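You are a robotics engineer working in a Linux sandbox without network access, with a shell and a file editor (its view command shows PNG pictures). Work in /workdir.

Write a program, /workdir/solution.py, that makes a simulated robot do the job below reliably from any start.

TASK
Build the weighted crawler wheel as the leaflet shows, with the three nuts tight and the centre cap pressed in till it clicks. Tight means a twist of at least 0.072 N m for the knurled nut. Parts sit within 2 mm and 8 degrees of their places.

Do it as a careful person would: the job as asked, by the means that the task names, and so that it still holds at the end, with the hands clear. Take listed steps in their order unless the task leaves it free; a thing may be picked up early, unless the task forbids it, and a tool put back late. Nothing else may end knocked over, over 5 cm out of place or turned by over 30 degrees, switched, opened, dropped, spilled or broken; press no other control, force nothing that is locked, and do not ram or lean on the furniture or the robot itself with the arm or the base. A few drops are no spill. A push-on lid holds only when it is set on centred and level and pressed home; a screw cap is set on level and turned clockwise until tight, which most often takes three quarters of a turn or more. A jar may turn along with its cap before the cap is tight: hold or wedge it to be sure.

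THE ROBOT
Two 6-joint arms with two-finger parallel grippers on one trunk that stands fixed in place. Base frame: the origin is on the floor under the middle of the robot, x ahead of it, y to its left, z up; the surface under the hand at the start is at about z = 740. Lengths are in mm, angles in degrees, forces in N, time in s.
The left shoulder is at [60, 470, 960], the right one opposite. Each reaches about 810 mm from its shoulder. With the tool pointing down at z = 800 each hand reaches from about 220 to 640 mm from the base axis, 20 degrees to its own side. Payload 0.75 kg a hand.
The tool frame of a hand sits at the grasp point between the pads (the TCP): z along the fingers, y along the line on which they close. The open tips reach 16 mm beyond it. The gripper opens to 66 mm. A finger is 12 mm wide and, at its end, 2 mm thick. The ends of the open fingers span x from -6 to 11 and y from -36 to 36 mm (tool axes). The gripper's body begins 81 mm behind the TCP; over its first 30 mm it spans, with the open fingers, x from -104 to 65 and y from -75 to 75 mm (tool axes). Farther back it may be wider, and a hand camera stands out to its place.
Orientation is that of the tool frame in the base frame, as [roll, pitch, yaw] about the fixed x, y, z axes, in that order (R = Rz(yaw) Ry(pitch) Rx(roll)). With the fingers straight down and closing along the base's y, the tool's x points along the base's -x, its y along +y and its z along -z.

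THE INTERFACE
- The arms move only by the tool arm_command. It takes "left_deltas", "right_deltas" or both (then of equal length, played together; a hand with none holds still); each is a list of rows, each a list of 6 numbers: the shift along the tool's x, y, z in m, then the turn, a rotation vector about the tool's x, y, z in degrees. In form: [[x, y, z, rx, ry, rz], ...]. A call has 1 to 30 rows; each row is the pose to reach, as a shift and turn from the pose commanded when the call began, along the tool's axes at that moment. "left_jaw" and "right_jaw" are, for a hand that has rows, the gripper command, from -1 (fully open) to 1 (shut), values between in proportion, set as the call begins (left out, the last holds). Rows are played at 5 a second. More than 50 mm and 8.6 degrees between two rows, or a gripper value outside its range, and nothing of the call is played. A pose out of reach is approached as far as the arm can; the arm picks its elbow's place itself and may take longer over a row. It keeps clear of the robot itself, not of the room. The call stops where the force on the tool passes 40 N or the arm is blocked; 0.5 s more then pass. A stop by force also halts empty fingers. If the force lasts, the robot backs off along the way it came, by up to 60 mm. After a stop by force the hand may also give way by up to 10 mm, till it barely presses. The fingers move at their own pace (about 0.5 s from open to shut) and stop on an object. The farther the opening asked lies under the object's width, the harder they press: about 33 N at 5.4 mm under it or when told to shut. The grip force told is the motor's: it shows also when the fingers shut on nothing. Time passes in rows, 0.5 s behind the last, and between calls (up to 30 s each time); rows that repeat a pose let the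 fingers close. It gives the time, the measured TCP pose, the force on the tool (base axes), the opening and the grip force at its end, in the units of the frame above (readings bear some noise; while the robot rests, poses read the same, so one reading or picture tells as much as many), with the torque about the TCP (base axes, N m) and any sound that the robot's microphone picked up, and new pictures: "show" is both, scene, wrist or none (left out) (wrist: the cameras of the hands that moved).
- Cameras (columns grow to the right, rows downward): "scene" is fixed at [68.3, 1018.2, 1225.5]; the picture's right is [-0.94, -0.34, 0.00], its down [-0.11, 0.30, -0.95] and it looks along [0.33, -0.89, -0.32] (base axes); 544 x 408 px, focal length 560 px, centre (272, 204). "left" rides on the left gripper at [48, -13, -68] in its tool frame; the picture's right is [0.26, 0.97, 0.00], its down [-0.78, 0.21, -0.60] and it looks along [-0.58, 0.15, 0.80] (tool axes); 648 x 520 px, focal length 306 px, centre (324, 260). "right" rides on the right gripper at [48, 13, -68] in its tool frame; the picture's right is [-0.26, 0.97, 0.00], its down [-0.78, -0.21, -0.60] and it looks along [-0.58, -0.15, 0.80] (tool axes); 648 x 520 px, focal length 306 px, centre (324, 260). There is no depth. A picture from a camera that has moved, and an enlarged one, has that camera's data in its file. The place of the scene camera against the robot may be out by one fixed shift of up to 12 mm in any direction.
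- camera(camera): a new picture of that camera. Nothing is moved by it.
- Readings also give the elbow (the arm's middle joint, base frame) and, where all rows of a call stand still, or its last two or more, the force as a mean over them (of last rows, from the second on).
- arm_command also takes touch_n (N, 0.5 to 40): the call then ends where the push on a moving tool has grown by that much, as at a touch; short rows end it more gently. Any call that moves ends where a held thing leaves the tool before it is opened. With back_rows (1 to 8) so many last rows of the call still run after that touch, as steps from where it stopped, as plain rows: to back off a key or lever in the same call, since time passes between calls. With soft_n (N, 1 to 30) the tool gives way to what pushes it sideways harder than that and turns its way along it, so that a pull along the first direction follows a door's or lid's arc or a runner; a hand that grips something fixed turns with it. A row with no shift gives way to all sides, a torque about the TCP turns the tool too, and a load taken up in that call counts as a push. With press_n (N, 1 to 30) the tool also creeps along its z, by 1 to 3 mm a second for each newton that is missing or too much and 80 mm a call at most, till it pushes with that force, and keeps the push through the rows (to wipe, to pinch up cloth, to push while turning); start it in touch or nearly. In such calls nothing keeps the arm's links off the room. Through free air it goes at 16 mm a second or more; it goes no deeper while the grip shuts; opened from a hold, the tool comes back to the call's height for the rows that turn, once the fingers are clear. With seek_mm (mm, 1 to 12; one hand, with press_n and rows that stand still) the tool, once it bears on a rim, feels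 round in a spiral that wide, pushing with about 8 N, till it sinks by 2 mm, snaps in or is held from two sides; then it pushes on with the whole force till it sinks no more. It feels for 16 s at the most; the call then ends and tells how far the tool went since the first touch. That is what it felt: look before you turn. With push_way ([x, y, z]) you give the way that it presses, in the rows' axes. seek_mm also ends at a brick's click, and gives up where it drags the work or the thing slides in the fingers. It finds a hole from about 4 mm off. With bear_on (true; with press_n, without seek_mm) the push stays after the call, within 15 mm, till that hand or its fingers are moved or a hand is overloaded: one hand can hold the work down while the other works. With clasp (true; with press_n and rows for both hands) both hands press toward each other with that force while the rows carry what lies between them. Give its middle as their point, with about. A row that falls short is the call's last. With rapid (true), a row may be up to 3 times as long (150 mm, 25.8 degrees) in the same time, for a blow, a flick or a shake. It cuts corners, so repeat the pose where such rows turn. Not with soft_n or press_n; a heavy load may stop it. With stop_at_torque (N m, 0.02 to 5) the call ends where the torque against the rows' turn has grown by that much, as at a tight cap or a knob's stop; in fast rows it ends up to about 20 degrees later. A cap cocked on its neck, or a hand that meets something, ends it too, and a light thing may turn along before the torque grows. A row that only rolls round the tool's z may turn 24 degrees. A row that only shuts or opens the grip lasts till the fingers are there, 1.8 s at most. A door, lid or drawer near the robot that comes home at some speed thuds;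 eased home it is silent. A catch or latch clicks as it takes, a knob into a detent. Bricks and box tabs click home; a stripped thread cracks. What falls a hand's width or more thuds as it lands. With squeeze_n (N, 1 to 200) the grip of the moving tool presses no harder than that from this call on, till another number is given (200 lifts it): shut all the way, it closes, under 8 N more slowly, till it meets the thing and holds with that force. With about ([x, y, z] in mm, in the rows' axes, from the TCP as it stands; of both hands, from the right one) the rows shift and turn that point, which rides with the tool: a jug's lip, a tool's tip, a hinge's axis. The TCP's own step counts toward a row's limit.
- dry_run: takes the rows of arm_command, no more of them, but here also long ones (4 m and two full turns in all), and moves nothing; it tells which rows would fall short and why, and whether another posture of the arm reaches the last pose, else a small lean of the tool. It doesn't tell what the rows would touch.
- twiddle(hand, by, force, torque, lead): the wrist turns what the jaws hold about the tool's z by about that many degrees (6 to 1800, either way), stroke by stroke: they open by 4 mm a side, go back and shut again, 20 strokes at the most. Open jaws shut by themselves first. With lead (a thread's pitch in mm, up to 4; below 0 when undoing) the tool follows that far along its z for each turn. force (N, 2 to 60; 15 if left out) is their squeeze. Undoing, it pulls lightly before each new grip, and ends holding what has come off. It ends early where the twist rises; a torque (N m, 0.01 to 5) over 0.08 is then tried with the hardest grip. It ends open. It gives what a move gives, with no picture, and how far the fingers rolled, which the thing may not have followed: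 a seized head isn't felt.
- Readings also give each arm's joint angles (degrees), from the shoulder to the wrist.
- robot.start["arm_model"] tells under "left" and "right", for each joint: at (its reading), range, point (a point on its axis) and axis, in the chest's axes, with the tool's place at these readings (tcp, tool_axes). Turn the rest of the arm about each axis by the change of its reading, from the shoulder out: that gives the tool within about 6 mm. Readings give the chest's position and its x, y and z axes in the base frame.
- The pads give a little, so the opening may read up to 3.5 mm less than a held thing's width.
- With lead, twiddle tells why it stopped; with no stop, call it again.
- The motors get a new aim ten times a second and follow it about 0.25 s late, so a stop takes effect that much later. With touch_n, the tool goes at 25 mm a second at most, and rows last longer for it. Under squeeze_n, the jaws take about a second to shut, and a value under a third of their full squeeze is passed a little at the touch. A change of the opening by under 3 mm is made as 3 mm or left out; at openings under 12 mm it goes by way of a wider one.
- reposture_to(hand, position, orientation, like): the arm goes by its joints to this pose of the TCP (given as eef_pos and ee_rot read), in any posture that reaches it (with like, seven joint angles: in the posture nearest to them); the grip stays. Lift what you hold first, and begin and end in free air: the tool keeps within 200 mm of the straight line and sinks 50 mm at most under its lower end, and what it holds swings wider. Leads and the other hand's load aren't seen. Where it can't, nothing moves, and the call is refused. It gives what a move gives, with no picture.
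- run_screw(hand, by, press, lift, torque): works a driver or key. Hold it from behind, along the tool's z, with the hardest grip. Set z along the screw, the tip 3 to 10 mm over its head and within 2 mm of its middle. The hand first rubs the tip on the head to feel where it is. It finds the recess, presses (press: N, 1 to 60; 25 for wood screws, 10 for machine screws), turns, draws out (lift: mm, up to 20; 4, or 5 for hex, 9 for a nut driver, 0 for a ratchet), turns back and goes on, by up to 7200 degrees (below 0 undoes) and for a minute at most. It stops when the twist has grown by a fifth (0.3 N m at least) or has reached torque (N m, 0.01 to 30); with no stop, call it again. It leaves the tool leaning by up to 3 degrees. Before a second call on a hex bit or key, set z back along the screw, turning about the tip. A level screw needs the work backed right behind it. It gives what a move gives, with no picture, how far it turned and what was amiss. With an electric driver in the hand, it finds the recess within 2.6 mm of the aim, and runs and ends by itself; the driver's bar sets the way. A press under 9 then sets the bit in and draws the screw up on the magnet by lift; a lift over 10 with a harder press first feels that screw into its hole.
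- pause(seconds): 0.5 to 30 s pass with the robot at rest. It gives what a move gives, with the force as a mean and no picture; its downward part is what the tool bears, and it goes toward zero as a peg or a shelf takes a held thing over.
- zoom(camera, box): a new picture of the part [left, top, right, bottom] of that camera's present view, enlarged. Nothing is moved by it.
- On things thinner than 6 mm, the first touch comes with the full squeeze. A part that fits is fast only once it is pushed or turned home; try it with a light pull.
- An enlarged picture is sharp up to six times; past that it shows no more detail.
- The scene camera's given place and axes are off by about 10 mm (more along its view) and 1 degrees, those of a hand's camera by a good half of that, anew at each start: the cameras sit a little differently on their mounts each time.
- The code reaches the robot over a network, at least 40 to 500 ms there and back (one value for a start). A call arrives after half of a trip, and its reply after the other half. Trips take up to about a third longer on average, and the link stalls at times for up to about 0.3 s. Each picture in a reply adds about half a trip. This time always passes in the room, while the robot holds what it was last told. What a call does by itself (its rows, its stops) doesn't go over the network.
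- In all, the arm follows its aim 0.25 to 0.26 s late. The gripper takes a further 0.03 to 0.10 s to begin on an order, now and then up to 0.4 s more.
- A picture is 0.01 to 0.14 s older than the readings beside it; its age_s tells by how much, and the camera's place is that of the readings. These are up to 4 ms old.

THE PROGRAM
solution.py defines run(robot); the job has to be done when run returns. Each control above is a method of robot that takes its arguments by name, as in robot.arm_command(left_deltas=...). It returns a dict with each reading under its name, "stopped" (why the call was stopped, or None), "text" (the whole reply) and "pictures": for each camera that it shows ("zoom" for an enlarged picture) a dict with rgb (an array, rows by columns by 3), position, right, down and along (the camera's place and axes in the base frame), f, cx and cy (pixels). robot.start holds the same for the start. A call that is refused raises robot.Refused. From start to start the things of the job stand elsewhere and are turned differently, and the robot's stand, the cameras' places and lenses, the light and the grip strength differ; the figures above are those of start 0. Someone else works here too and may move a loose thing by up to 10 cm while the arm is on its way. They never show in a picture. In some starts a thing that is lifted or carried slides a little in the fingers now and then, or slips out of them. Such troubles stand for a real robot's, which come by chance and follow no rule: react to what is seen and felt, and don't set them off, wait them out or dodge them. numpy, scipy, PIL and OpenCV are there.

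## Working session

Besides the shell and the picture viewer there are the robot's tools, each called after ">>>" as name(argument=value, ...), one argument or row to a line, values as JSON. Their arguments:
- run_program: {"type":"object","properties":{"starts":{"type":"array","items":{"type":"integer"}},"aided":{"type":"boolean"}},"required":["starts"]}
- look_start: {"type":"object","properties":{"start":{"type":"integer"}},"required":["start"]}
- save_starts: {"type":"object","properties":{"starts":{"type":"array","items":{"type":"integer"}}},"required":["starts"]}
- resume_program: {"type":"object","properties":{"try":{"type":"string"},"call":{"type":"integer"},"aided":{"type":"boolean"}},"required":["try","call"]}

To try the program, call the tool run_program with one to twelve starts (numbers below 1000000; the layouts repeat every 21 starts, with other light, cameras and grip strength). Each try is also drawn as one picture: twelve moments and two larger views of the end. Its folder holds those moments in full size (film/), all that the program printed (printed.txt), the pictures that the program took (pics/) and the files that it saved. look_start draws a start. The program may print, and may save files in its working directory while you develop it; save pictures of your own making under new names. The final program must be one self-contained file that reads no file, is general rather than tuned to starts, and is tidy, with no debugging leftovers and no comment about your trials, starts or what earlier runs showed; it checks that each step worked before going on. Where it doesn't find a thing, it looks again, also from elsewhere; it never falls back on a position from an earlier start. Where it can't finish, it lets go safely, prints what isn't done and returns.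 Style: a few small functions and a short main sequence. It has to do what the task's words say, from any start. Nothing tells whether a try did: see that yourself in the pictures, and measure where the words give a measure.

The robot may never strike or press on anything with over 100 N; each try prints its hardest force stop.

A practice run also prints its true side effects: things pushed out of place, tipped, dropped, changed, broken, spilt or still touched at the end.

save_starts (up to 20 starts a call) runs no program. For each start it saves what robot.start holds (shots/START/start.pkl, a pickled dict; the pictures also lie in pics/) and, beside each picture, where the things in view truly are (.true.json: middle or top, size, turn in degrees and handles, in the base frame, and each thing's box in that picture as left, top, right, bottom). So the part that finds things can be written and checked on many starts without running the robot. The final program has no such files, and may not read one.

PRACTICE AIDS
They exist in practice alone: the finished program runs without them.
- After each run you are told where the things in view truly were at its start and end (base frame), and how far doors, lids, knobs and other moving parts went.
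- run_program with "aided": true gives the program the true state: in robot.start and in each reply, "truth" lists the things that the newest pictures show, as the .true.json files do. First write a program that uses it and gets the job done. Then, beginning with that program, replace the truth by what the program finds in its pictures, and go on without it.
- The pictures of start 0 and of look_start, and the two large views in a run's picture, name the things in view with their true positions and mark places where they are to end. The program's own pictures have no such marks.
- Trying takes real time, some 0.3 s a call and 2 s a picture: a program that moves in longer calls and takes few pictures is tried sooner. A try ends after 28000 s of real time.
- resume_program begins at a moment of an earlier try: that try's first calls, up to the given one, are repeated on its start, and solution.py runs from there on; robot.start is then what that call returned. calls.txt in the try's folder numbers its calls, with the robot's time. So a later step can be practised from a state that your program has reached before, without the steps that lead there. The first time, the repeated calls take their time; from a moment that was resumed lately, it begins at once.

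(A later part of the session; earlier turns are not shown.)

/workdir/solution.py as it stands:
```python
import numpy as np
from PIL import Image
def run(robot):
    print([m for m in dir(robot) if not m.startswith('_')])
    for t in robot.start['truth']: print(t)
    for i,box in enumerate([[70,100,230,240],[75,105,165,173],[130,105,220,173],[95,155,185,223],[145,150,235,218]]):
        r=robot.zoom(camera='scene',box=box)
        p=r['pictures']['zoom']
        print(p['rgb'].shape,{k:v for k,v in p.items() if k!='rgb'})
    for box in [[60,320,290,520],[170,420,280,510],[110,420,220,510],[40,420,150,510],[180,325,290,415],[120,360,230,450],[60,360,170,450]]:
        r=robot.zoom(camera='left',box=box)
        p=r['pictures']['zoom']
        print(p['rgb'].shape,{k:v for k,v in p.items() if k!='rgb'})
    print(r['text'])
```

```bash
cd /workdir; ls -R runs/004_start0; cat runs/004_start0/printed.txt | head -30 | cut -c1-400; cat runs/004_start0/calls.txt
```

```text
runs/004_start0:
calls.txt
film
film.png
pics
printed.txt
solution.py

runs/004_start0/film:
00_0s.png
01_0s.png
02_0s.png
03_6s.png
04_6s.png
05_6s.png
06_6s.png
07_6s.png
08_6s.png
09_9s.png
10_9s.png
11_9s.png

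runs/004_start0/pics:
000_left.json
000_left.png
000_right.json
000_right.png
000_scene.json
000_scene.png
001_zoom.json
001_zoom.png
002_zoom.json
002_zoom.png
003_zoom.json
003_zoom.png
004_zoom.json
004_zoom.png
005_zoom.json
005_zoom.png
006_zoom.json
006_zoom.png
007_zoom.json
007_zoom.png
008_zoom.json
008_zoom.png
010_zoom.json
010_zoom.png
011_zoom.json
011_zoom.png
012_zoom.json
012_zoom.png
013_zoom.json
013_zoom.png
['Refused', 'start']
{'name': 'wheel barrel', 'centre': [568.0, -83.0, 765.0], 'size': [64.0, 64.0, 51.0], 'yaw': -81.0, 'tilt': 0, 'foot_top_z': [740.0, 791.0]}
{'name': 'brass slug', 'centre': [506.0, 118.0, 762.0], 'size': [11.0, 11.0, 31.0], 'yaw': -89.0, 'tilt': 0, 'foot_top_z': [747.0, 778.0]}
{'name': 'brass slug', 'centre': [533.0, -192.0, 755.0], 'size': [11.0, 11.0, 31.0], 'yaw': 91.0, 'tilt': 0, 'foot_top_z': [740.0, 771.0]}
{'name': 'brass slug', 'centre': [550.0, 63.0, 762.0], 'size': [11.0, 11.0, 31.0], 'yaw': 147.0, 'tilt': 0, 'foot_top_z': [747.0, 778.0]}
{'name': 'brass slug', 'centre': [514.0, -154.0, 755.0], 'size': [11.0, 11.0, 31.0], 'yaw': 52.0, 'tilt': 0, 'foot_top_z': [740.0, 771.0]}
{'name': 'brass slug', 'centre': [584.0, 31.0, 762.0], 'size': [11.0, 11.0, 31.0], 'yaw': 30.0, 'tilt': 0, 'foot_top_z': [747.0, 778.0]}
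{'name': 'brass slug', 'centre': [477.0, -70.0, 755.0], 'size': [11.0, 11.0, 31.0], 'yaw': -99.0, 'tilt': 0, 'foot_top_z': [740.0, 771.0]}
{'name': 'hex hub', 'centre': [600.0, 144.0, 760.0], 'size': [12.0, 14.0, 26.0], 'yaw': 173.0, 'tilt': 0, 'foot_top_z': [747.0, 773.0]}
{'name': 'spoked face', 'centre': [466.0, 282.0, 747.0], 'size': [55.0, 55.0, 14.0], 'yaw': -108.0, 'tilt': 0, 'foot_top_z': [740.0, 754.0]}
{'name': 'crawler tyre', 'centre': [590.0, -288.0, 768.0], 'size': [120.0, 120.0, 42.0], 'yaw': -86.0, 'tilt': 0, 'foot_top_z': [747.0, 789.0]}
{'name': 'bead ring', 'centre': [464.0, -288.0, 757.0], 'size': [62.0, 62.0, 6.0], 'yaw': -92.0, 'tilt': 0, 'foot_top_z': [754.0, 760.0]}
{'name': 'knurled nut', 'centre': [436.0, -503.0, 745.0], 'size': [13.0, 13.0, 11.0], 'yaw': 152.0, 'tilt': 0, 'foot_top_z': [740.0, 751.0]}
{'name': 'knurled nut', 'centre': [316.0, -277.0, 745.0], 'size': [13.0, 13.0, 11.0], 'yaw': 169.0, 'tilt': 0, 'foot_top_z': [740.0, 751.0]}
{'name': 'centre cap', 'centre': [437.0, -445.0, 755.0], 'size': [16.0, 16.0, 22.0], 'yaw': 78.0, 'tilt': 90, 'foot_top_z': [747.0, 763.0]}
{'name': 'wheel tyre board', 'centre': [530.0, -345.0, 747.0], 'size': [230.0, 240.0, 15.0], 'yaw': -92.0, 'tilt': 0, 'foot_top_z': [740.0, 755.0]}
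{'name': 'wheel weight board', 'centre': [536.0, 108.0, 747.0], 'size': [230.0, 240.0, 15.0], 'yaw': -89.0, 'tilt': 0, 'foot_top_z': [740.0, 755.0]}
(408, 544, 3) {'position': array([  68.3, 1018.2, 1225.5]), 'right': array([-0.9392, -0.3435,  0.    ]), 'down': array([-0.1083,  0.2961, -0.949 ]), 'along': array([ 0.326 , -0.8913, -0.3153]), 'f': 1633.4, 'cx': 627.5, 'cy': 303.1, 'age_s': 0.099}
(408, 544, 3) {'position': array([  68.3, 1018.2, 1225.5]), 'right': array([-0.9392, -0.3435,  0.    ]), 'down': array([-0.1083,  0.2961, -0.949 ]), 'along': array([ 0.326 , -0.8913, -0.3153]), 'f': 3362.9, 'cx': 1184.0, 'cy': 594.0, 'age_s': 0.07}
(408, 544, 3) {'position': array([  68.3, 1018.2, 1225.5]), 'right': array([-0.9392, -0.3435,  0.    ]), 'down': array([-0.1083,  0.2961, -0.949 ]), 'along': array([ 0.326 , -0.8913, -0.3153]), 'f': 3362.9, 'cx': 854.0, 'cy': 594.0, 'age_s': 0.127}
(408, 544, 3) {'position': array([  68.3, 1018.2, 1225.5]), 'right': array([-0.9392, -0.3435,  0.    ]), 'down': array([-0.1083,  0.2961, -0.949 ]), 'along': array([ 0.326 , -0.8913, -0.3153]), 'f': 3362.9, 'cx': 1064.0, 'cy': 294.0, 'age_s': 0.125}
(408, 544, 3) {'position': array([  68.3, 1018.2, 1225.5]), 'right': array([-0.9392, -0.3435,  0.    ]), 'down': array([-0.1083,  0.2961, -0.949 ]), 'along': array([ 0.326 , -0.8913, -0.3153]), 'f': 3362.9, 'cx': 764.0, 'cy': 324.0, 'age_s': 0.116}
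(520, 648, 3) {'position': array([ 236.7,   35.3, 1146.9]), 'right': array([-0.2518,  0.9677,  0.0171]), 'down': array([0.7826, 0.1932, 0.5916]), 'along': array([ 0.5692,  0.1624, -0.806 ]), 'f': 796.4, 'cx': 711.4, 'cy': -156.0, 'age_s': 0.03}
(520, 648, 3) {'position': array([ 236.7,   35.3, 1147. ]), 'right': array([-0.2518,  0.9677,  0.017 ]), 'down': array([0.7827, 0.1933, 0.5916]), 'along': array([ 0.5692,  0.1623, -0.806 ]), 'f': 1769.8, 'cx': 896.0, 'cy': -924.4, 'age_s': 0.024}
(520, 648, 3) {'position': array([ 236.7,   35.3, 1147. ]), 'right': array([-0.2518,  0.9677,  0.017 ]), 'down': array([0.7827, 0.1933, 0.5916]), 'along': array([ 0.5692,  0.1623, -0.806 ]), 'f': 1769.8, 'cx': 1242.7, 'cy': -924.4, 'age_s': 0.035}
(520, 648, 3) {'position': array([ 236.8,   35.3, 1147. ]), 'right': array([-0.2518,  0.9677,  0.017 ]), 'down': array([0.7827, 0.1933, 0.5915]), 'along': array([ 0.5691,  0.1623, -0.8061]), 'f': 1769.8, 'cx': 1647.1, 'cy': -924.4, 'age_s': 0.026}
(520, 648, 3) {'position': array([ 236.8,   35.3, 1147.1]), 'right': array([-0.2518,  0.9677,  0.0169]), 'down': array([0.7827, 0.1934, 0.5915]), 'along': array([ 0.5691,  0.1622, -0.8061]), 'f': 1769.8, 'cx': 838.2, 'cy': -375.6, 'age_s': 0.014}
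(520, 648, 3) {'position': array([ 236.8,   35.3, 1147.1]), 'right': array([-0.2518,  0.9677,  0.0169]), 'down': array([0.7827, 0.1934, 0.5915]), 'along': array([ 0.5691,  0.1622, -0.8061]), 'f': 1769.8, 'cx': 1184.9, 'cy': -577.8, 'age_s': 0.044}
(520, 648, 3) {'position': array([ 236.8,   35.3, 1147.1]), 'right': array([-0.2518,  0.9677,  0.0169]), 'down': array([0.7827, 0.1934, 0.5914]), 'along': array([ 0.5691,  0.1622, -0.8061]), 'f': 1769.8, 'cx': 1531.6, 'cy': -577.8, 'age_s': 0.042}
5.78 times; it has an f, cx and cy of its own
1 0.3 s zoom
2 1.1 s zoom
3 1.9 s zoom
4 2.6 s zoom
5 3.4 s zoom
6 4.1 s zoom
7 5.0 s zoom
8 5.8 s zoom
9 6.6 s zoom
10 7.4 s zoom
11 8.2 s zoom
12 9.0 s zoom
```

View /workdir/runs/004_start0/film.png

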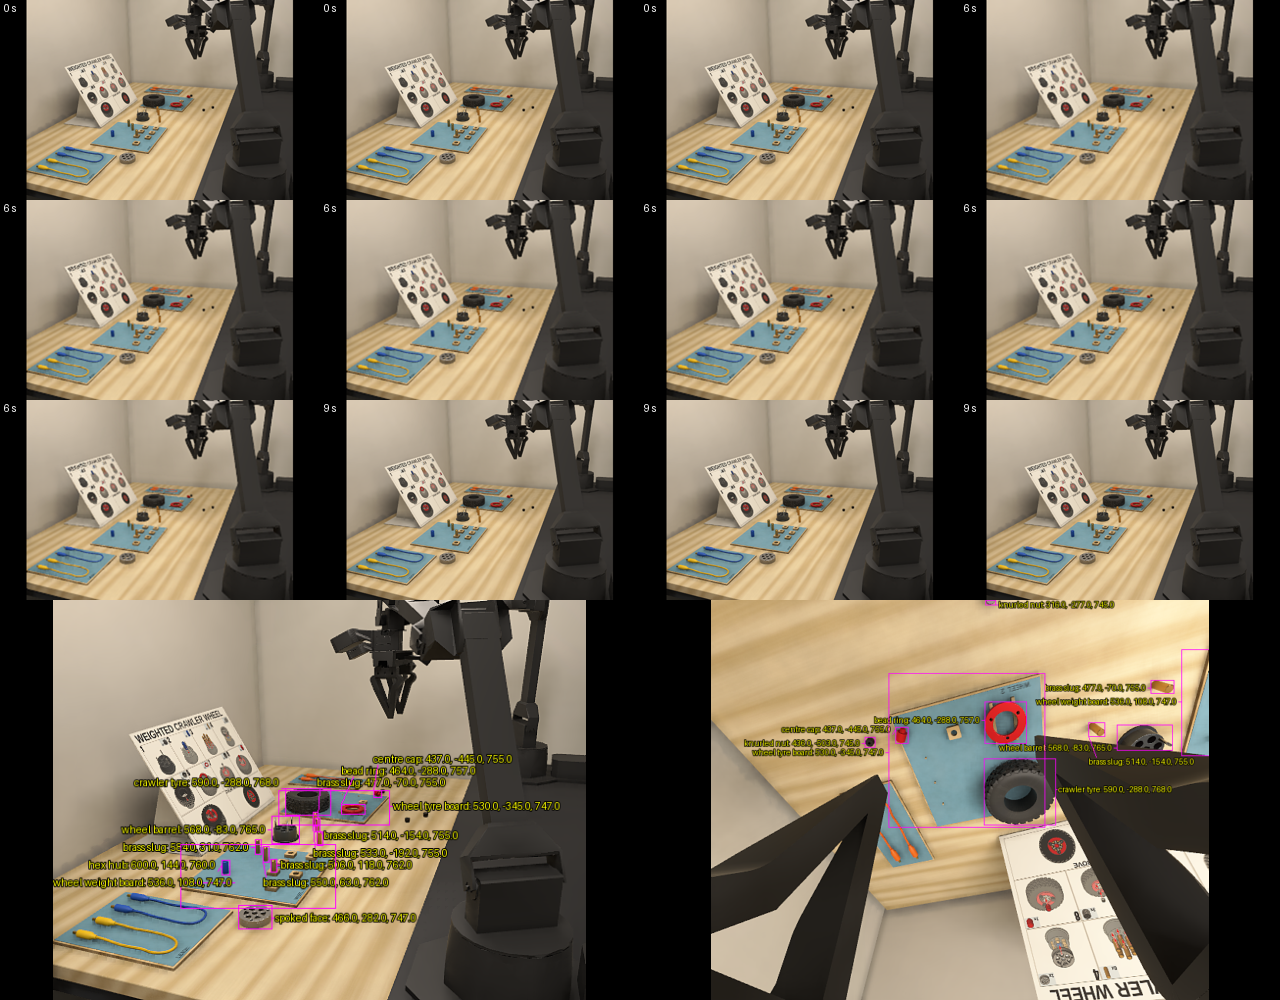

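```bash
cd /workdir; mkdir -p v; python3 -c "
from PIL import Image
p='runs/004_start0/pics/'
a=[Image.open(p+n+'_zoom.png').rotate(180) for n in ['007','008','010','011','012','013']]
m=Image.new('RGB',(648*3,1040))
for i,x in enumerate(a): m.paste(x,(648*(i%3),520*(i//3)))
m.save('v/leaf.png')
"
```

```text
(no output)
```

View /workdir/v/leaf.png

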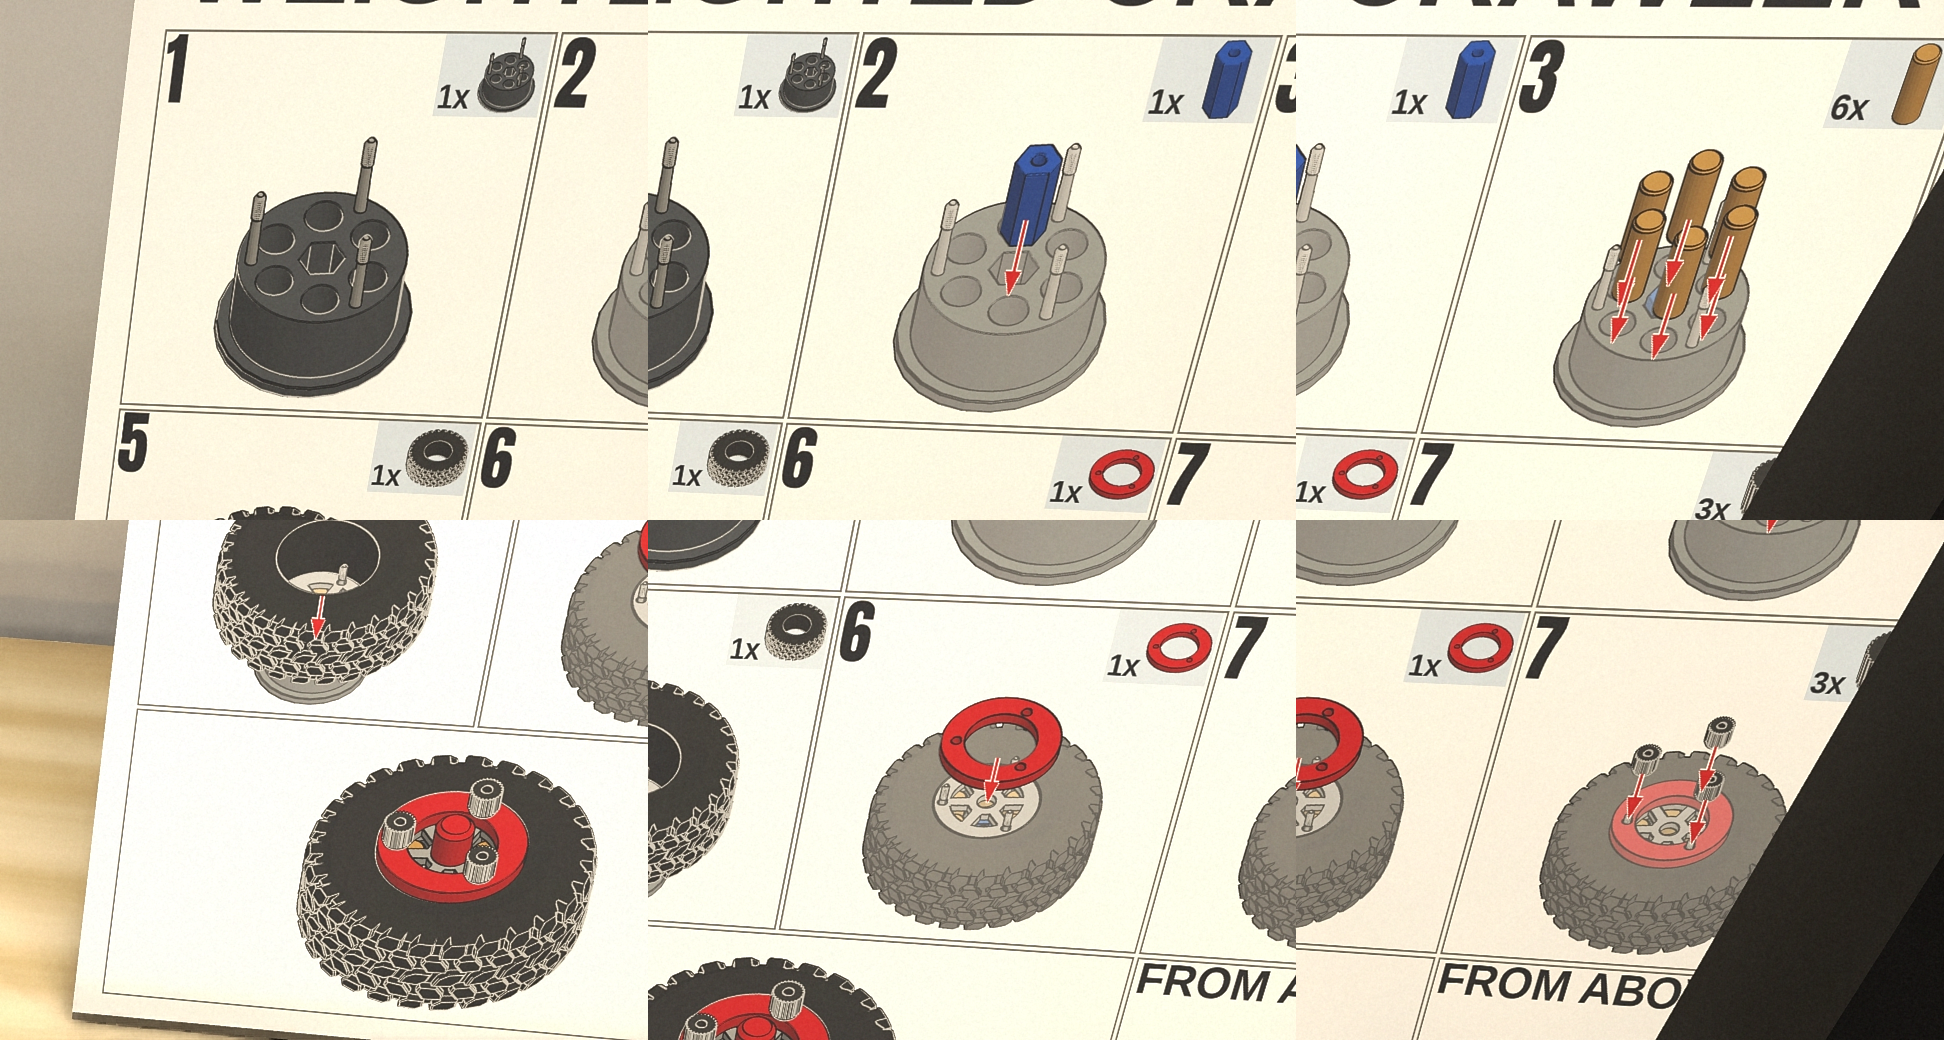

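View /workdir/runs/004_start0/pics/001_zoom.png

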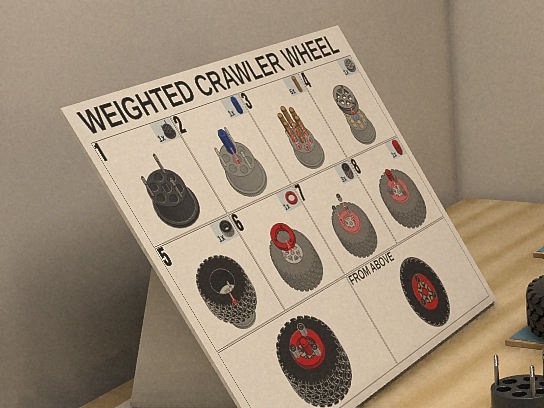

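```bash
cd /workdir; cat > lib0.py <<'E'
import numpy as np, cv2, pickle, time
from scipy.spatial.transform import Rotation as Rot
np.set_printoptions(precision=2, suppress=True, linewidth=160)
def rot(rpy): return Rot.from_euler('xyz', rpy, degrees=True).as_matrix()
def rv(v): return Rot.from_rotvec(np.asarray(v,float), degrees=True).as_matrix()
def down(yaw=0, tilt=0): return rv([0,0,yaw]) @ rot([180,0,180]) @ rv([0,tilt,0])
class Arm:
    def __init__(s, robot, side):
        s.robot=robot; s.side=side; s.take(robot.start)
    def take(s, r):
        s.r=r; s.p=np.array(r[s.side+'_eef_pos']); s.R=rot(r[s.side+'_ee_rot'])
        s.f=np.array(r[s.side+'_ft_force']); s.open=r[s.side+'_opening']; s.q=np.array(r[s.side+'_joint angles'])
        return r
    def cmd(s, rows, jaw=None, **kw):
        a={s.side+'_deltas':[list(map(float,x)) for x in rows]}
        if jaw is not None: a[s.side+'_jaw']=float(jaw)
        return s.take(s.robot.arm_command(**a, **kw))
    def by(s, d=(0,0,0), w=(0,0,0), step=30, hold=1, **kw):
        d=s.R.T@np.array(d,float); w=s.R.T@np.array(w,float)
        n=int(max(1,np.ceil(np.linalg.norm(d)/step),np.ceil(np.linalg.norm(w)/7)))
        rows=[np.r_[d*k/n/1000,w*k/n] for k in range(1,n+1)]
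        rows+= [rows[-1]]*min(hold,30-n)
        return s.cmd(rows, **kw)
    def to(s, p, R=None, **kw):
        w=(0,0,0) if R is None else Rot.from_matrix(R@s.R.T).as_rotvec(degrees=True)
        return s.by(np.array(p)-s.p, w, **kw)
    def pic(s):
        return s.robot.camera(camera=s.side)['pictures'][s.side]
    def zoom(s, c, k):
        w,h=324/k,260/k
        x=min(max(c[0],w),648-w); y=min(max(c[1],h),520-h)
        return s.robot.zoom(camera=s.side,box=[x-w,y-h,x+w,y+h])['pictures']['zoom']
def proj(pic,P):
    d=np.asarray(P,float)-pic['position']
    return np.stack([pic['cx']+pic['f']*(d@pic['right'])/(d@pic['along']),pic['cy']+pic['f']*(d@pic['down'])/(d@pic['along'])],-1)
def things(r,name): return [t for t in r['truth'] if t['name']==name]
E
cat > t1.py <<'E'
def run(robot):
    L=Arm(robot,'left'); R=Arm(robot,'right')
    T={t['name']:np.array(t['centre']) for t in robot.start['truth']}
    def view(A,P,h=45,k=3):
        for i in range(2):
            A.to(P+[-10,0,h],down(0))
            print(A.p-(P+[-10,0,h]), A.r[A.side+'_ee_rot'],A.f,A.r['stopped'])
        p=A.pic(); 
        c=proj(p,P); print(c)
        A.zoom(c,k)
    R.to([400,-350,950],down(0))
    view(L,T['hex hub'],45,4)
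    view(L,T['spoked face'],50,2)
    view(L,T['wheel barrel'],60,2)
    t=time.time()
    r=robot.zoom(camera='scene',box=[190,150,290,250])
    print(L.r['text'])
    L.to([450,200,950],down(0))
    view(R,T['crawler tyre'],70,1.3)
    view(R,T['bead ring'],55,2)
    view(R,T['centre cap'],45,4)
    view(R,np.array([316,-277,745.]),45,4)
    for j in [0,0.5,1]:
        R.by(jaw=j,hold=3); print(R.open)
        R.pic()
E
cat lib0.py t1.py > solution.py
```

```text
(no output)
```

>>> run_program(
  starts=[0],
  aided=true,
)

```text
start 0: the program ran to its end; ended at 53 s after 37 calls; force stops 1, the hardest at 40 N; side effects: none; picture: runs/005_start0/film.png
truly, at the start (base frame, mm): wheel barrel middle [568.0, -83.0, 765.0], turned -81.0 degrees; brass slug middle [506.0, 118.0, 762.0], turned -89.0 degrees; brass slug middle [533.0, -192.0, 755.0], turned 91.0 degrees; brass slug middle [550.0, 63.0, 762.0], turned 147.0 degrees; brass slug middle [514.0, -154.0, 755.0], turned 52.0 degrees; brass slug middle [584.0, 31.0, 762.0], turned 30.0 degrees; brass slug middle [477.0, -70.0, 755.0], turned -99.0 degrees; hex hub middle [600.0, 144.0, 760.0], turned 173.0 degrees; spoked face middle [466.0, 282.0, 747.0], turned -108.0 degrees; crawler tyre middle [590.0, -288.0, 768.0], turned -86.0 degrees; bead ring middle [464.0, -288.0, 757.0], turned -92.0 degrees; knurled nut middle [436.0, -503.0, 745.0], turned 152.0 degrees; knurled nut middle [316.0, -277.0, 745.0], turned 169.0 degrees; centre cap middle [437.0, -445.0, 755.0], turned 78.0 degrees; wheel tyre board middle [530.0, -345.0, 747.0], turned -92.0 degrees; wheel weight board middle [536.0, 108.0, 747.0], turned -89.0 degrees
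truly, at the end (base frame, mm): wheel barrel middle [568.0, -83.0, 765.0], turned -81.0 degrees; brass slug middle [506.0, 118.0, 762.0], turned -89.0 degrees; brass slug middle [533.0, -192.0, 755.0], turned 91.0 degrees; brass slug middle [550.0, 63.0, 762.0], turned 147.0 degrees; brass slug middle [514.0, -154.0, 755.0], turned 52.0 degrees; brass slug middle [584.0, 31.0, 762.0], turned 30.0 degrees; brass slug middle [477.0, -70.0, 755.0], turned -99.0 degrees; hex hub middle [600.0, 144.0, 760.0], turned 173.0 degrees; spoked face middle [466.0, 282.0, 747.0], turned -108.0 degrees; crawler tyre middle [590.0, -288.0, 768.0], turned -86.0 degrees; bead ring middle [464.0, -288.0, 757.0], turned -92.0 degrees; knurled nut middle [316.0, -277.0, 745.0], turned 169.0 degrees; knurled nut middle [279.0, -330.0, 745.0], turned -46.0 degrees; centre cap middle [437.0, -445.0, 755.0], turned 78.0 degrees; wheel weight board middle [536.0, 108.0, 747.0], turned -89.0 degrees; wheel tyre board middle [530.0, -345.0, 747.0], turned -92.0 degrees
[-31.2 -11.5  36.6] [-179.3, 0.3, -179.9] [-14.8   8.2   6.6] None
[-29.  -12.7  37.9] [-178.8, 0.9, 179.8] [-1.3  1.   7.9] None
[331.22 230.74]
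[ -5.1   5.3 -17.7] [179.1, -1.9, -179.7] [11.8 -6.5 -6.2] None
[-1.4  1.2 -3.1] [179.9, -0.3, 180.0] [ 3.4 -1.5 -8.5] None
[314.34 212.24]
[-40.5 152.8  13.2] [-179.0, 1.9, 179.9] [-16.8  14.7   7.6] None
[-38.1 151.2  20. ] [-178.4, 2.7, -180.0] [-6.   4.8 11.7] None
[ 19.81 165.09]
clock: 18.1
left_eef_pos: [519.9, 68.2, 845.0]
left_ee_rot: [-178.4, 2.7, -180.0]
left_ft_force: [-6.0, 4.8, 11.7]
left_moment: [0.08, 0.26, 0.0]
left_opening: 65.9
left_gripper_force: 0.0
left_joint angles: [41.3, 69.7, 0.0, 13.4, -0.6, 93.8, 41.2]
left_elbow: [287.0, 270.0, 1008.0]
left hand out of reach, approached as far as the arm can: row 1 (row 1: joint 2 at its end (1 is at the shoulder); short by 26.0 mm and 0.0 degrees)
right_eef_pos: [401.0, -349.9, 951.7]
right_ee_rot: [180.0, 0.0, -179.8]
right_ft_force: [0.1, 0.0, 2.9]
right_moment: [-0.02, 0.08, -0.03]
right_opening: 65.9
right_gripper_force: 0.1
right_joint angles: [19.4, 3.9, 0.0, 106.3, 0.0, 69.8, 19.1]
right_elbow: [136.1, -442.9, 1255.0]
left joints allow a turn about the tool's z of: [210.0, -130.0]
chest position: [-0.1, -0.2, 960.2]
chest axes: [[1.0, 0.0, 0.0], [0.0, 1.0, 0.0], [0.0, 0.0, 1.0]]
[-2.6  0.1 -2.8] [-179.8, -0.6, -179.9] [-17.2  -6.4   0.3] None
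[-1.1  0.2 -2.6] [-179.9, -0.2, -179.9] [-9.  -2.6  0.2] None
[329.95 191.08]
[ 3.8 -2.3 -6.4] [-179.7, -0.6, 179.9] [13.2  6.  -5.5] None
[0.3 0.2 0.3] [-179.9, 0.2, 179.8] [10.8  4.8 -5.3] None
[329.12 200.15]
[-1.5  3.3  1.6] [179.3, 0.3, 179.8] [10.3  0.7 -5.1] None
[-1.7  1.2  1.8] [180.0, 0.3, -179.5] [-3.7 -0.1 -2.7] None
[328.41 213.09]
[ 4.9 -3.5 -0.3] [-179.6, 0.4, 179.7] [ 6.3  4.4 -3.5] None
[ 0.6  0.  -0.4] [-180.0, -0.1, -179.8] [ 6.   5.8 -6.9] None
[329.87 211.63]
33.0
17.0
0.0
```

```bash
cd /workdir; cat runs/005_start0/calls.txt; ls runs/005_start0/pics/*.png; cat > mont.py <<'E'
import sys
from PIL import Image, ImageDraw
out,cols,scale=sys.argv[1],int(sys.argv[2]),float(sys.argv[3])
fs=sys.argv[4:]
W,H=int(648*scale),int(520*scale)
m=Image.new('RGB',(W*cols,H*((len(fs)+cols-1)//cols)))
for i,f in enumerate(fs):
    x=Image.open(f).convert('RGB'); x.thumbnail((W,H),Image.LANCZOS)
    ImageDraw.Draw(x).text((3,3),f.split('/')[-1][:-4],fill=(255,0,255))
    m.paste(x,(W*(i%cols),H*(i//cols)))
m.save(out)
E
python3 mont.py v/a.png 3 1 $(ls runs/005_start0/pics/*.png | sed -n '4,7p;11,12p')
```

```text
1 1.8 s arm_command
2 5.7 s arm_command
3 6.9 s arm_command
4 7.5 s camera
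5 8.2 s zoom
6 11.2 s arm_command
7 12.6 s arm_command
8 13.2 s camera
9 14.0 s zoom
10 16.8 s arm_command
11 18.1 s arm_command
12 18.6 s camera
13 19.3 s zoom
14 20.1 s zoom
15 21.8 s arm_command
16 24.6 s arm_command
17 26.1 s arm_command
18 26.6 s camera
19 27.4 s zoom
20 29.9 s arm_command
21 31.3 s arm_command
22 31.8 s camera
23 32.6 s zoom
24 35.3 s arm_command
25 36.7 s arm_command
26 37.2 s camera
27 38.0 s zoom
28 40.9 s arm_command
29 42.4 s arm_command
30 42.9 s camera
31 43.6 s zoom
32 46.0 s arm_command
33 46.5 s camera
34 48.8 s arm_command
35 49.4 s camera
36 51.7 s arm_command
37 52.2 s camera
runs/005_start0/pics/000_left.png
runs/005_start0/pics/000_right.png
runs/005_start0/pics/000_scene.png
runs/005_start0/pics/005_left.png
runs/005_start0/pics/006_zoom.png
runs/005_start0/pics/010_left.png
runs/005_start0/pics/011_zoom.png
runs/005_start0/pics/015_left.png
runs/005_start0/pics/016_zoom.png
runs/005_start0/pics/017_zoom.png
runs/005_start0/pics/022_right.png
runs/005_start0/pics/023_zoom.png
runs/005_start0/pics/027_right.png
runs/005_start0/pics/028_zoom.png
runs/005_start0/pics/032_right.png
runs/005_start0/pics/033_zoom.png
runs/005_start0/pics/037_right.png
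runs/005_start0/pics/038_zoom.png
runs/005_start0/pics/041_right.png
runs/005_start0/pics/043_right.png
runs/005_start0/pics/046_right.png
```

View /workdir/v/a.png

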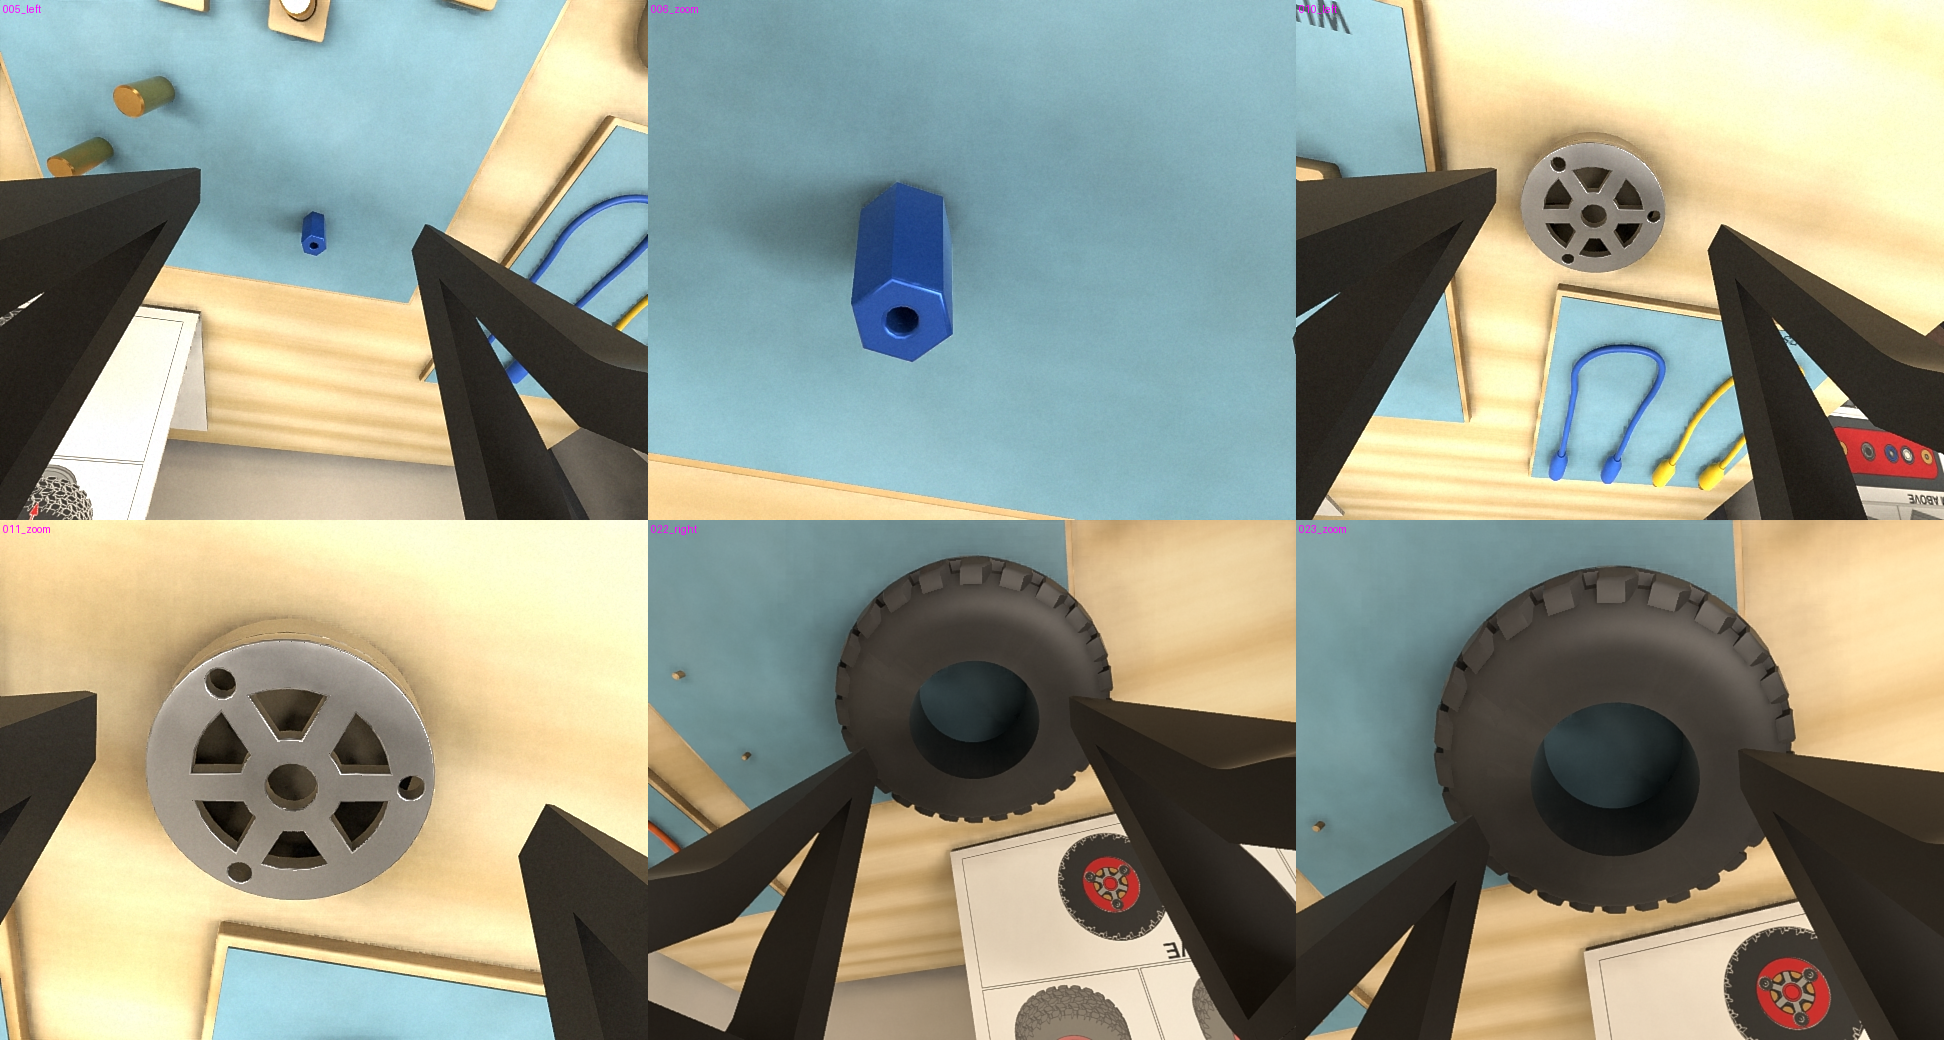

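```bash
cd /workdir; p=runs/005_start0/pics; python3 mont.py v/a.png 3 0.9 $p/028_zoom.png $p/033_zoom.png $p/038_zoom.png $p/043_right.png $p/046_right.png $p/016_zoom.png
```

```text
(no output)
```

View /workdir/v/a.png

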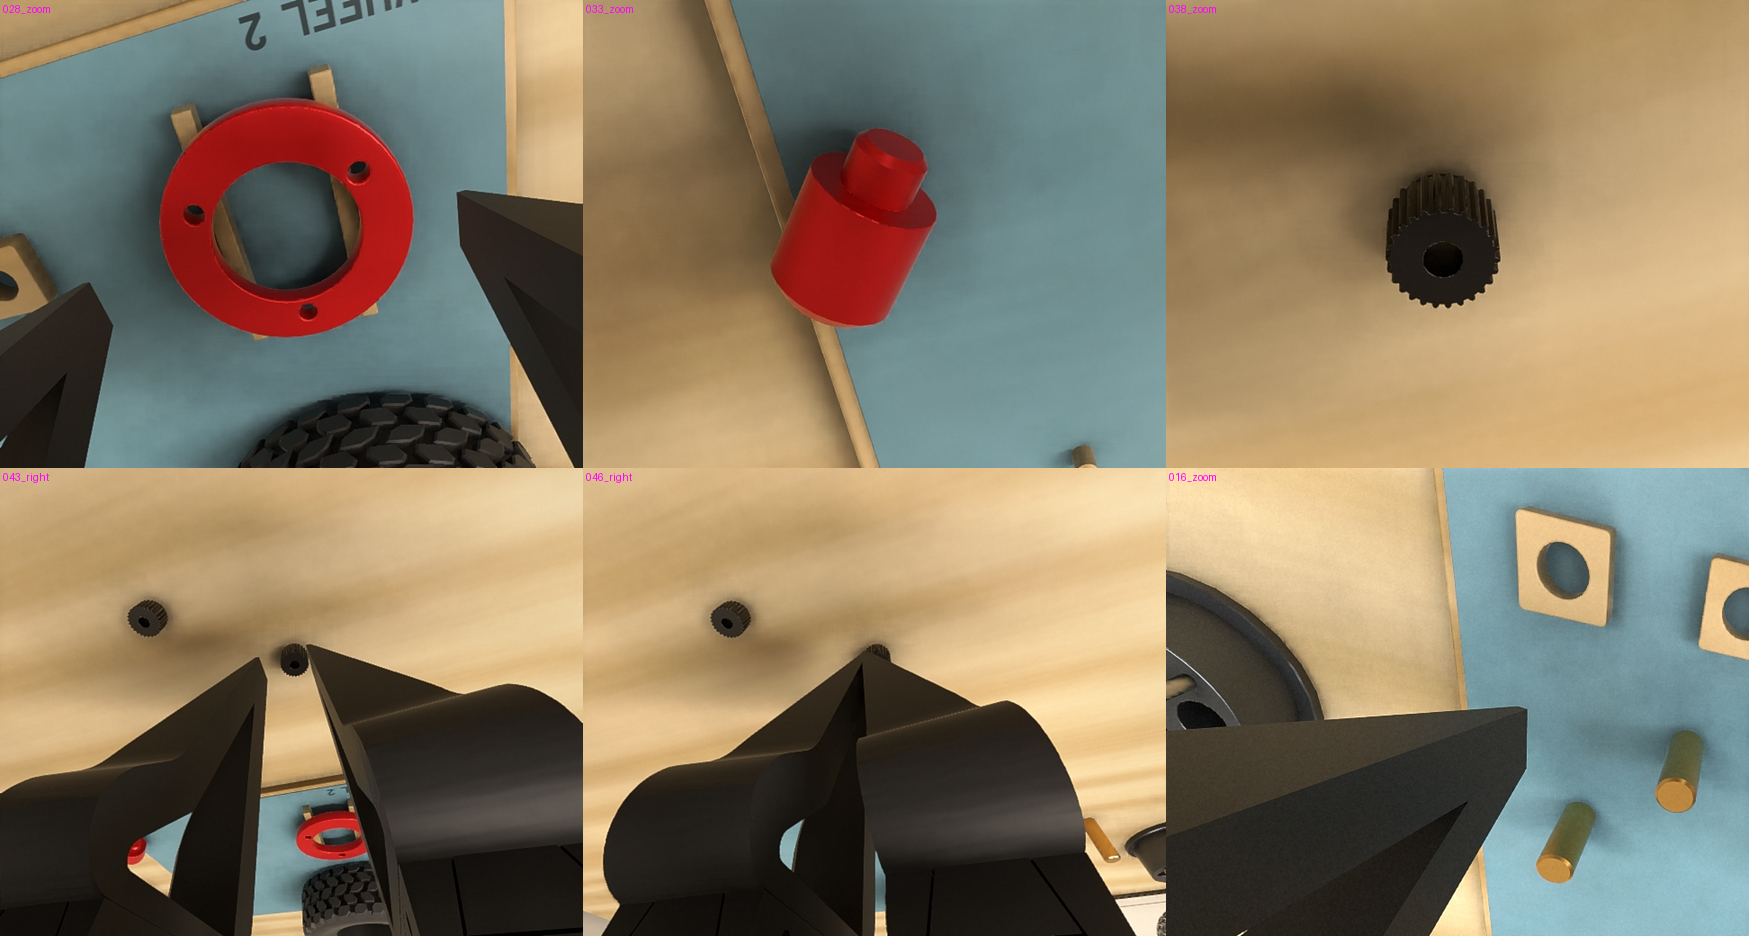

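```bash
cd /workdir; cat > kin.py <<'E'
import pickle, numpy as np
from scipy.spatial.transform import Rotation as Rot
np.set_printoptions(precision=3, suppress=True, linewidth=160)
for s in [0,1,5,9]:
  st=pickle.load(open(f'shots/{s}/start.pkl','rb'))
  for side in ['left','right']:
    m=st['arm_model'][side]
    P=np.array(m['point']+[m['tcp']]); A=np.array(m['axis']); T=np.array(m['tool_axes']).T
    # undo each joint from the wrist in
    for j in range(6,-1,-1):
        if j==2: continue
        R=Rot.from_rotvec(-A[j]*m['at'][j],degrees=True).as_matrix()
        P[j+1:]=(P[j+1:]-P[j])@R.T+P[j]; A[j+1:]=A[j+1:]@R.T; T=R@T
    if s in (0,5): print(side,'\n',P,'\n',A,'\n',T)
    else: print(P[-1],T.ravel())
E
python3 kin.py; python3 mont.py v/a.png 4 0.6 shots/{0,1,2,3}/pics/000_left.png  shots/{0,1,2,3}/pics/000_right.png
```

```text
left 
 [[ 60.    470.    -48.1  ]
 [ 60.    470.      0.   ]
 [ 60.    470.      0.   ]
 [119.588 470.015 300.018]
 [119.51  469.954 499.976]
 [119.519 470.036 599.944]
 [119.516 470.017 704.659]
 [119.43  470.032 799.672]] 
 [[ 0.  0. -1.]
 [ 0.  1.  0.]
 [ 0.  0.  0.]
 [ 0.  1.  0.]
 [ 0. -0. -1.]
 [-0.  1. -0.]
 [-0.  0. -1.]] 
 [[ 1.     0.001 -0.001]
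 [-0.001  1.    -0.   ]
 [ 0.001  0.     1.   ]]
right 
 [[  60.    -470.     -48.   ]
 [  60.    -470.       0.   ]
 [  60.    -470.       0.   ]
 [ 119.526 -470.033  300.031]
 [ 119.6   -470.007  500.049]
 [ 119.583 -470.013  600.1  ]
 [ 119.612 -469.945  704.811]
 [ 119.489 -469.944  799.818]] 
 [[ 0.  0.  1.]
 [ 0.  1.  0.]
 [ 0.  0.  0.]
 [ 0.  1. -0.]
 [ 0.  0.  1.]
 [ 0.  1. -0.]
 [ 0. -0.  1.]] 
 [[ 1.    -0.001 -0.001]
 [ 0.001  1.    -0.   ]
 [ 0.001 -0.     1.   ]]
[119.441 470.015 799.735] [ 1.     0.001 -0.001 -0.001  1.     0.     0.001  0.     1.   ]
[ 119.47  -469.914  799.671] [ 1.    -0.001 -0.001  0.001  1.     0.     0.001  0.     1.   ]
left 
 [[ 60.    470.    -48.   ]
 [ 60.    470.      0.   ]
 [ 60.    470.      0.   ]
 [119.544 470.037 299.959]
 [119.546 470.027 499.993]
 [119.46  469.981 599.952]
 [119.476 470.014 704.696]
 [119.348 469.987 799.733]] 
 [[ 0.  0. -1.]
 [ 0.  1.  0.]
 [ 0.  0.  0.]
 [ 0.  1. -0.]
 [-0. -0. -1.]
 [ 0.  1.  0.]
 [-0.  0. -1.]] 
 [[ 1.     0.001 -0.001]
 [-0.001  1.    -0.   ]
 [ 0.001  0.     1.   ]]
right 
 [[  60.    -470.     -48.1  ]
 [  60.    -470.      -0.   ]
 [  60.    -470.      -0.   ]
 [ 119.582 -470.023  300.015]
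 [ 119.615 -470.006  499.984]
 [ 119.626 -470.02   600.012]
 [ 119.6   -469.972  704.723]
 [ 119.519 -469.988  799.732]] 
 [[ 0.  0.  1.]
 [-0.  1.  0.]
 [ 0.  0.  0.]
 [-0.  1.  0.]
 [ 0. -0.  1.]
 [ 0.  1. -0.]
 [-0.  0.  1.]] 
 [[ 1.    -0.001 -0.001]
 [ 0.001  1.    -0.   ]
 [ 0.001  0.     1.   ]]
[119.59  469.976 799.689] [ 1.     0.001 -0.001 -0.001  1.     0.     0.001  0.     1.   ]
[ 119.458 -470.087  799.708] [ 1.    -0.001 -0.001  0.001  1.    -0.     0.001  0.     1.   ]
```

View /workdir/v/a.png

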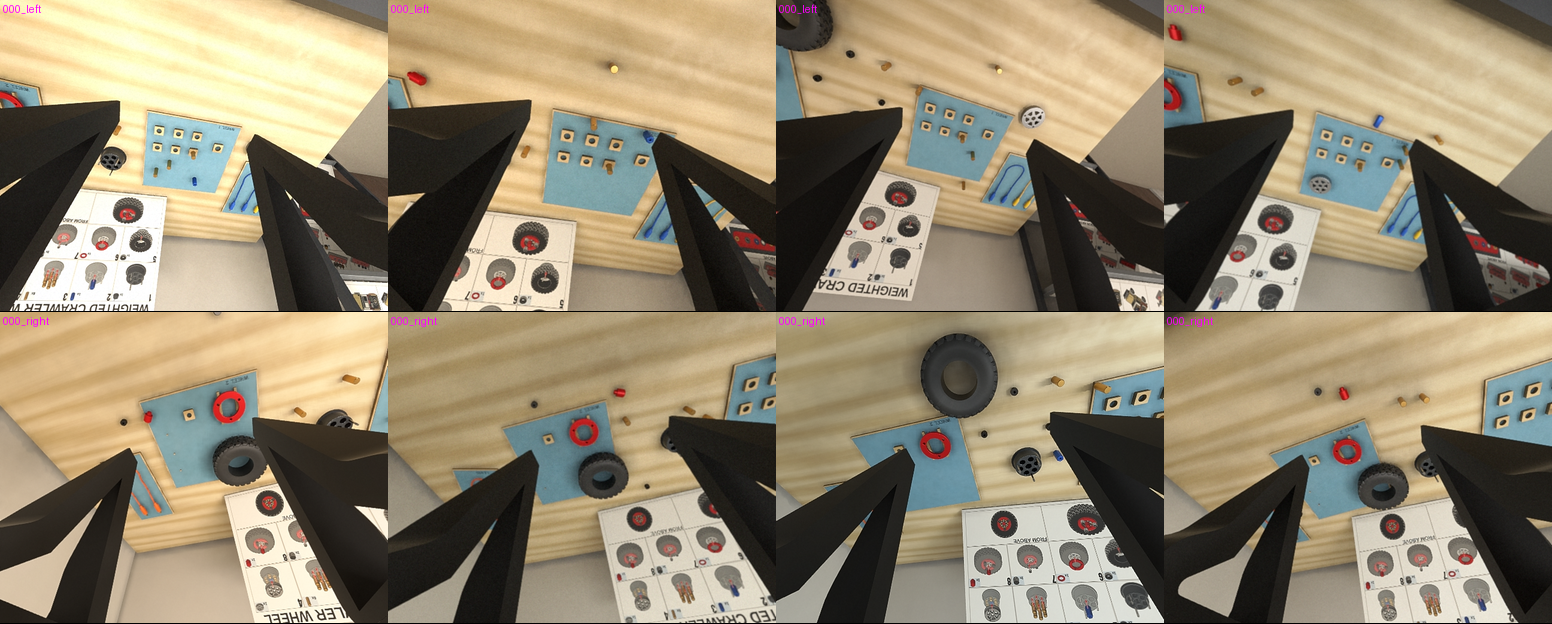

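```bash
cd /workdir; cat >> lib0.py <<'E'
class Log:
    def __init__(s, robot):
        s._r=robot; s.start=robot.start; s.Refused=robot.Refused; s.log=[('start',{},robot.start)]; s.tag=None
    def __getattr__(s,name):
        f=getattr(s._r,name)
        def g(**kw):
            r=f(**kw); r['tag']=s.tag; s.log.append((name,kw,r))
            ex=[l for l in r['text'].split('\n') if not l.startswith(('clock','left_','right_','chest','pictures','left joints allow','right joints allow'))]
            if name not in('zoom','camera') and (ex or r.get('stopped')): print('   #',len(s.log)-1,name,r.get('stopped'),ex)
            return r
        return g
    def save(s): pickle.dump(s.log,open('log.pkl','wb'))
def radial(side,P,tilt=0,spin=0):
    sh=np.array([60,470 if side=='left' else -470])
    d=np.array(P[:2])-sh; az=np.degrees(np.arctan2(d[1],d[0]))
    return rv([0,0,az])@rv([0,-tilt,0])@rot([180,0,180])@rv([0,0,spin])
E
cat > t1.py <<'E'
def run(robot):
    robot=Log(robot)
    L=Arm(robot,'left'); R=Arm(robot,'right')
    T={t['name']:np.array(t['centre']) for t in robot.start['truth']}
    for yaw in [0,-45,-90]:
        L.to([400,350,950],down(yaw)); L.to([400,350,950],down(yaw))
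        c=proj(robot.start['pictures']['scene'],L.p+[0,0,70])
        robot.zoom(camera='scene',box=[c[0]-120,c[1]-90,c[0]+120,c[1]+90])
    B=T['wheel barrel']
    for tilt,spin,h in [(15,0,55),(15,60,55),(15,-60,55),(20,120,60),(20,180,70)]:
        Rr=radial('right',B,tilt,spin)
        P=B+[0,0,h]
        R.to(P+[0,0,40],Rr); R.to(P,Rr); R.to(P,Rr)
        print(R.p-P,R.q)
        p=R.pic(); R.zoom(proj(p,B),2.2)
    R.to([400,-200,900],down(0))
    R.by(jaw=0.5,hold=3); print(R.r['text'])
    R.by(jaw=1,hold=3); print(R.r['text'])
    robot.save()
E
cat lib0.py t1.py > solution.py
```

```text
(no output)
```

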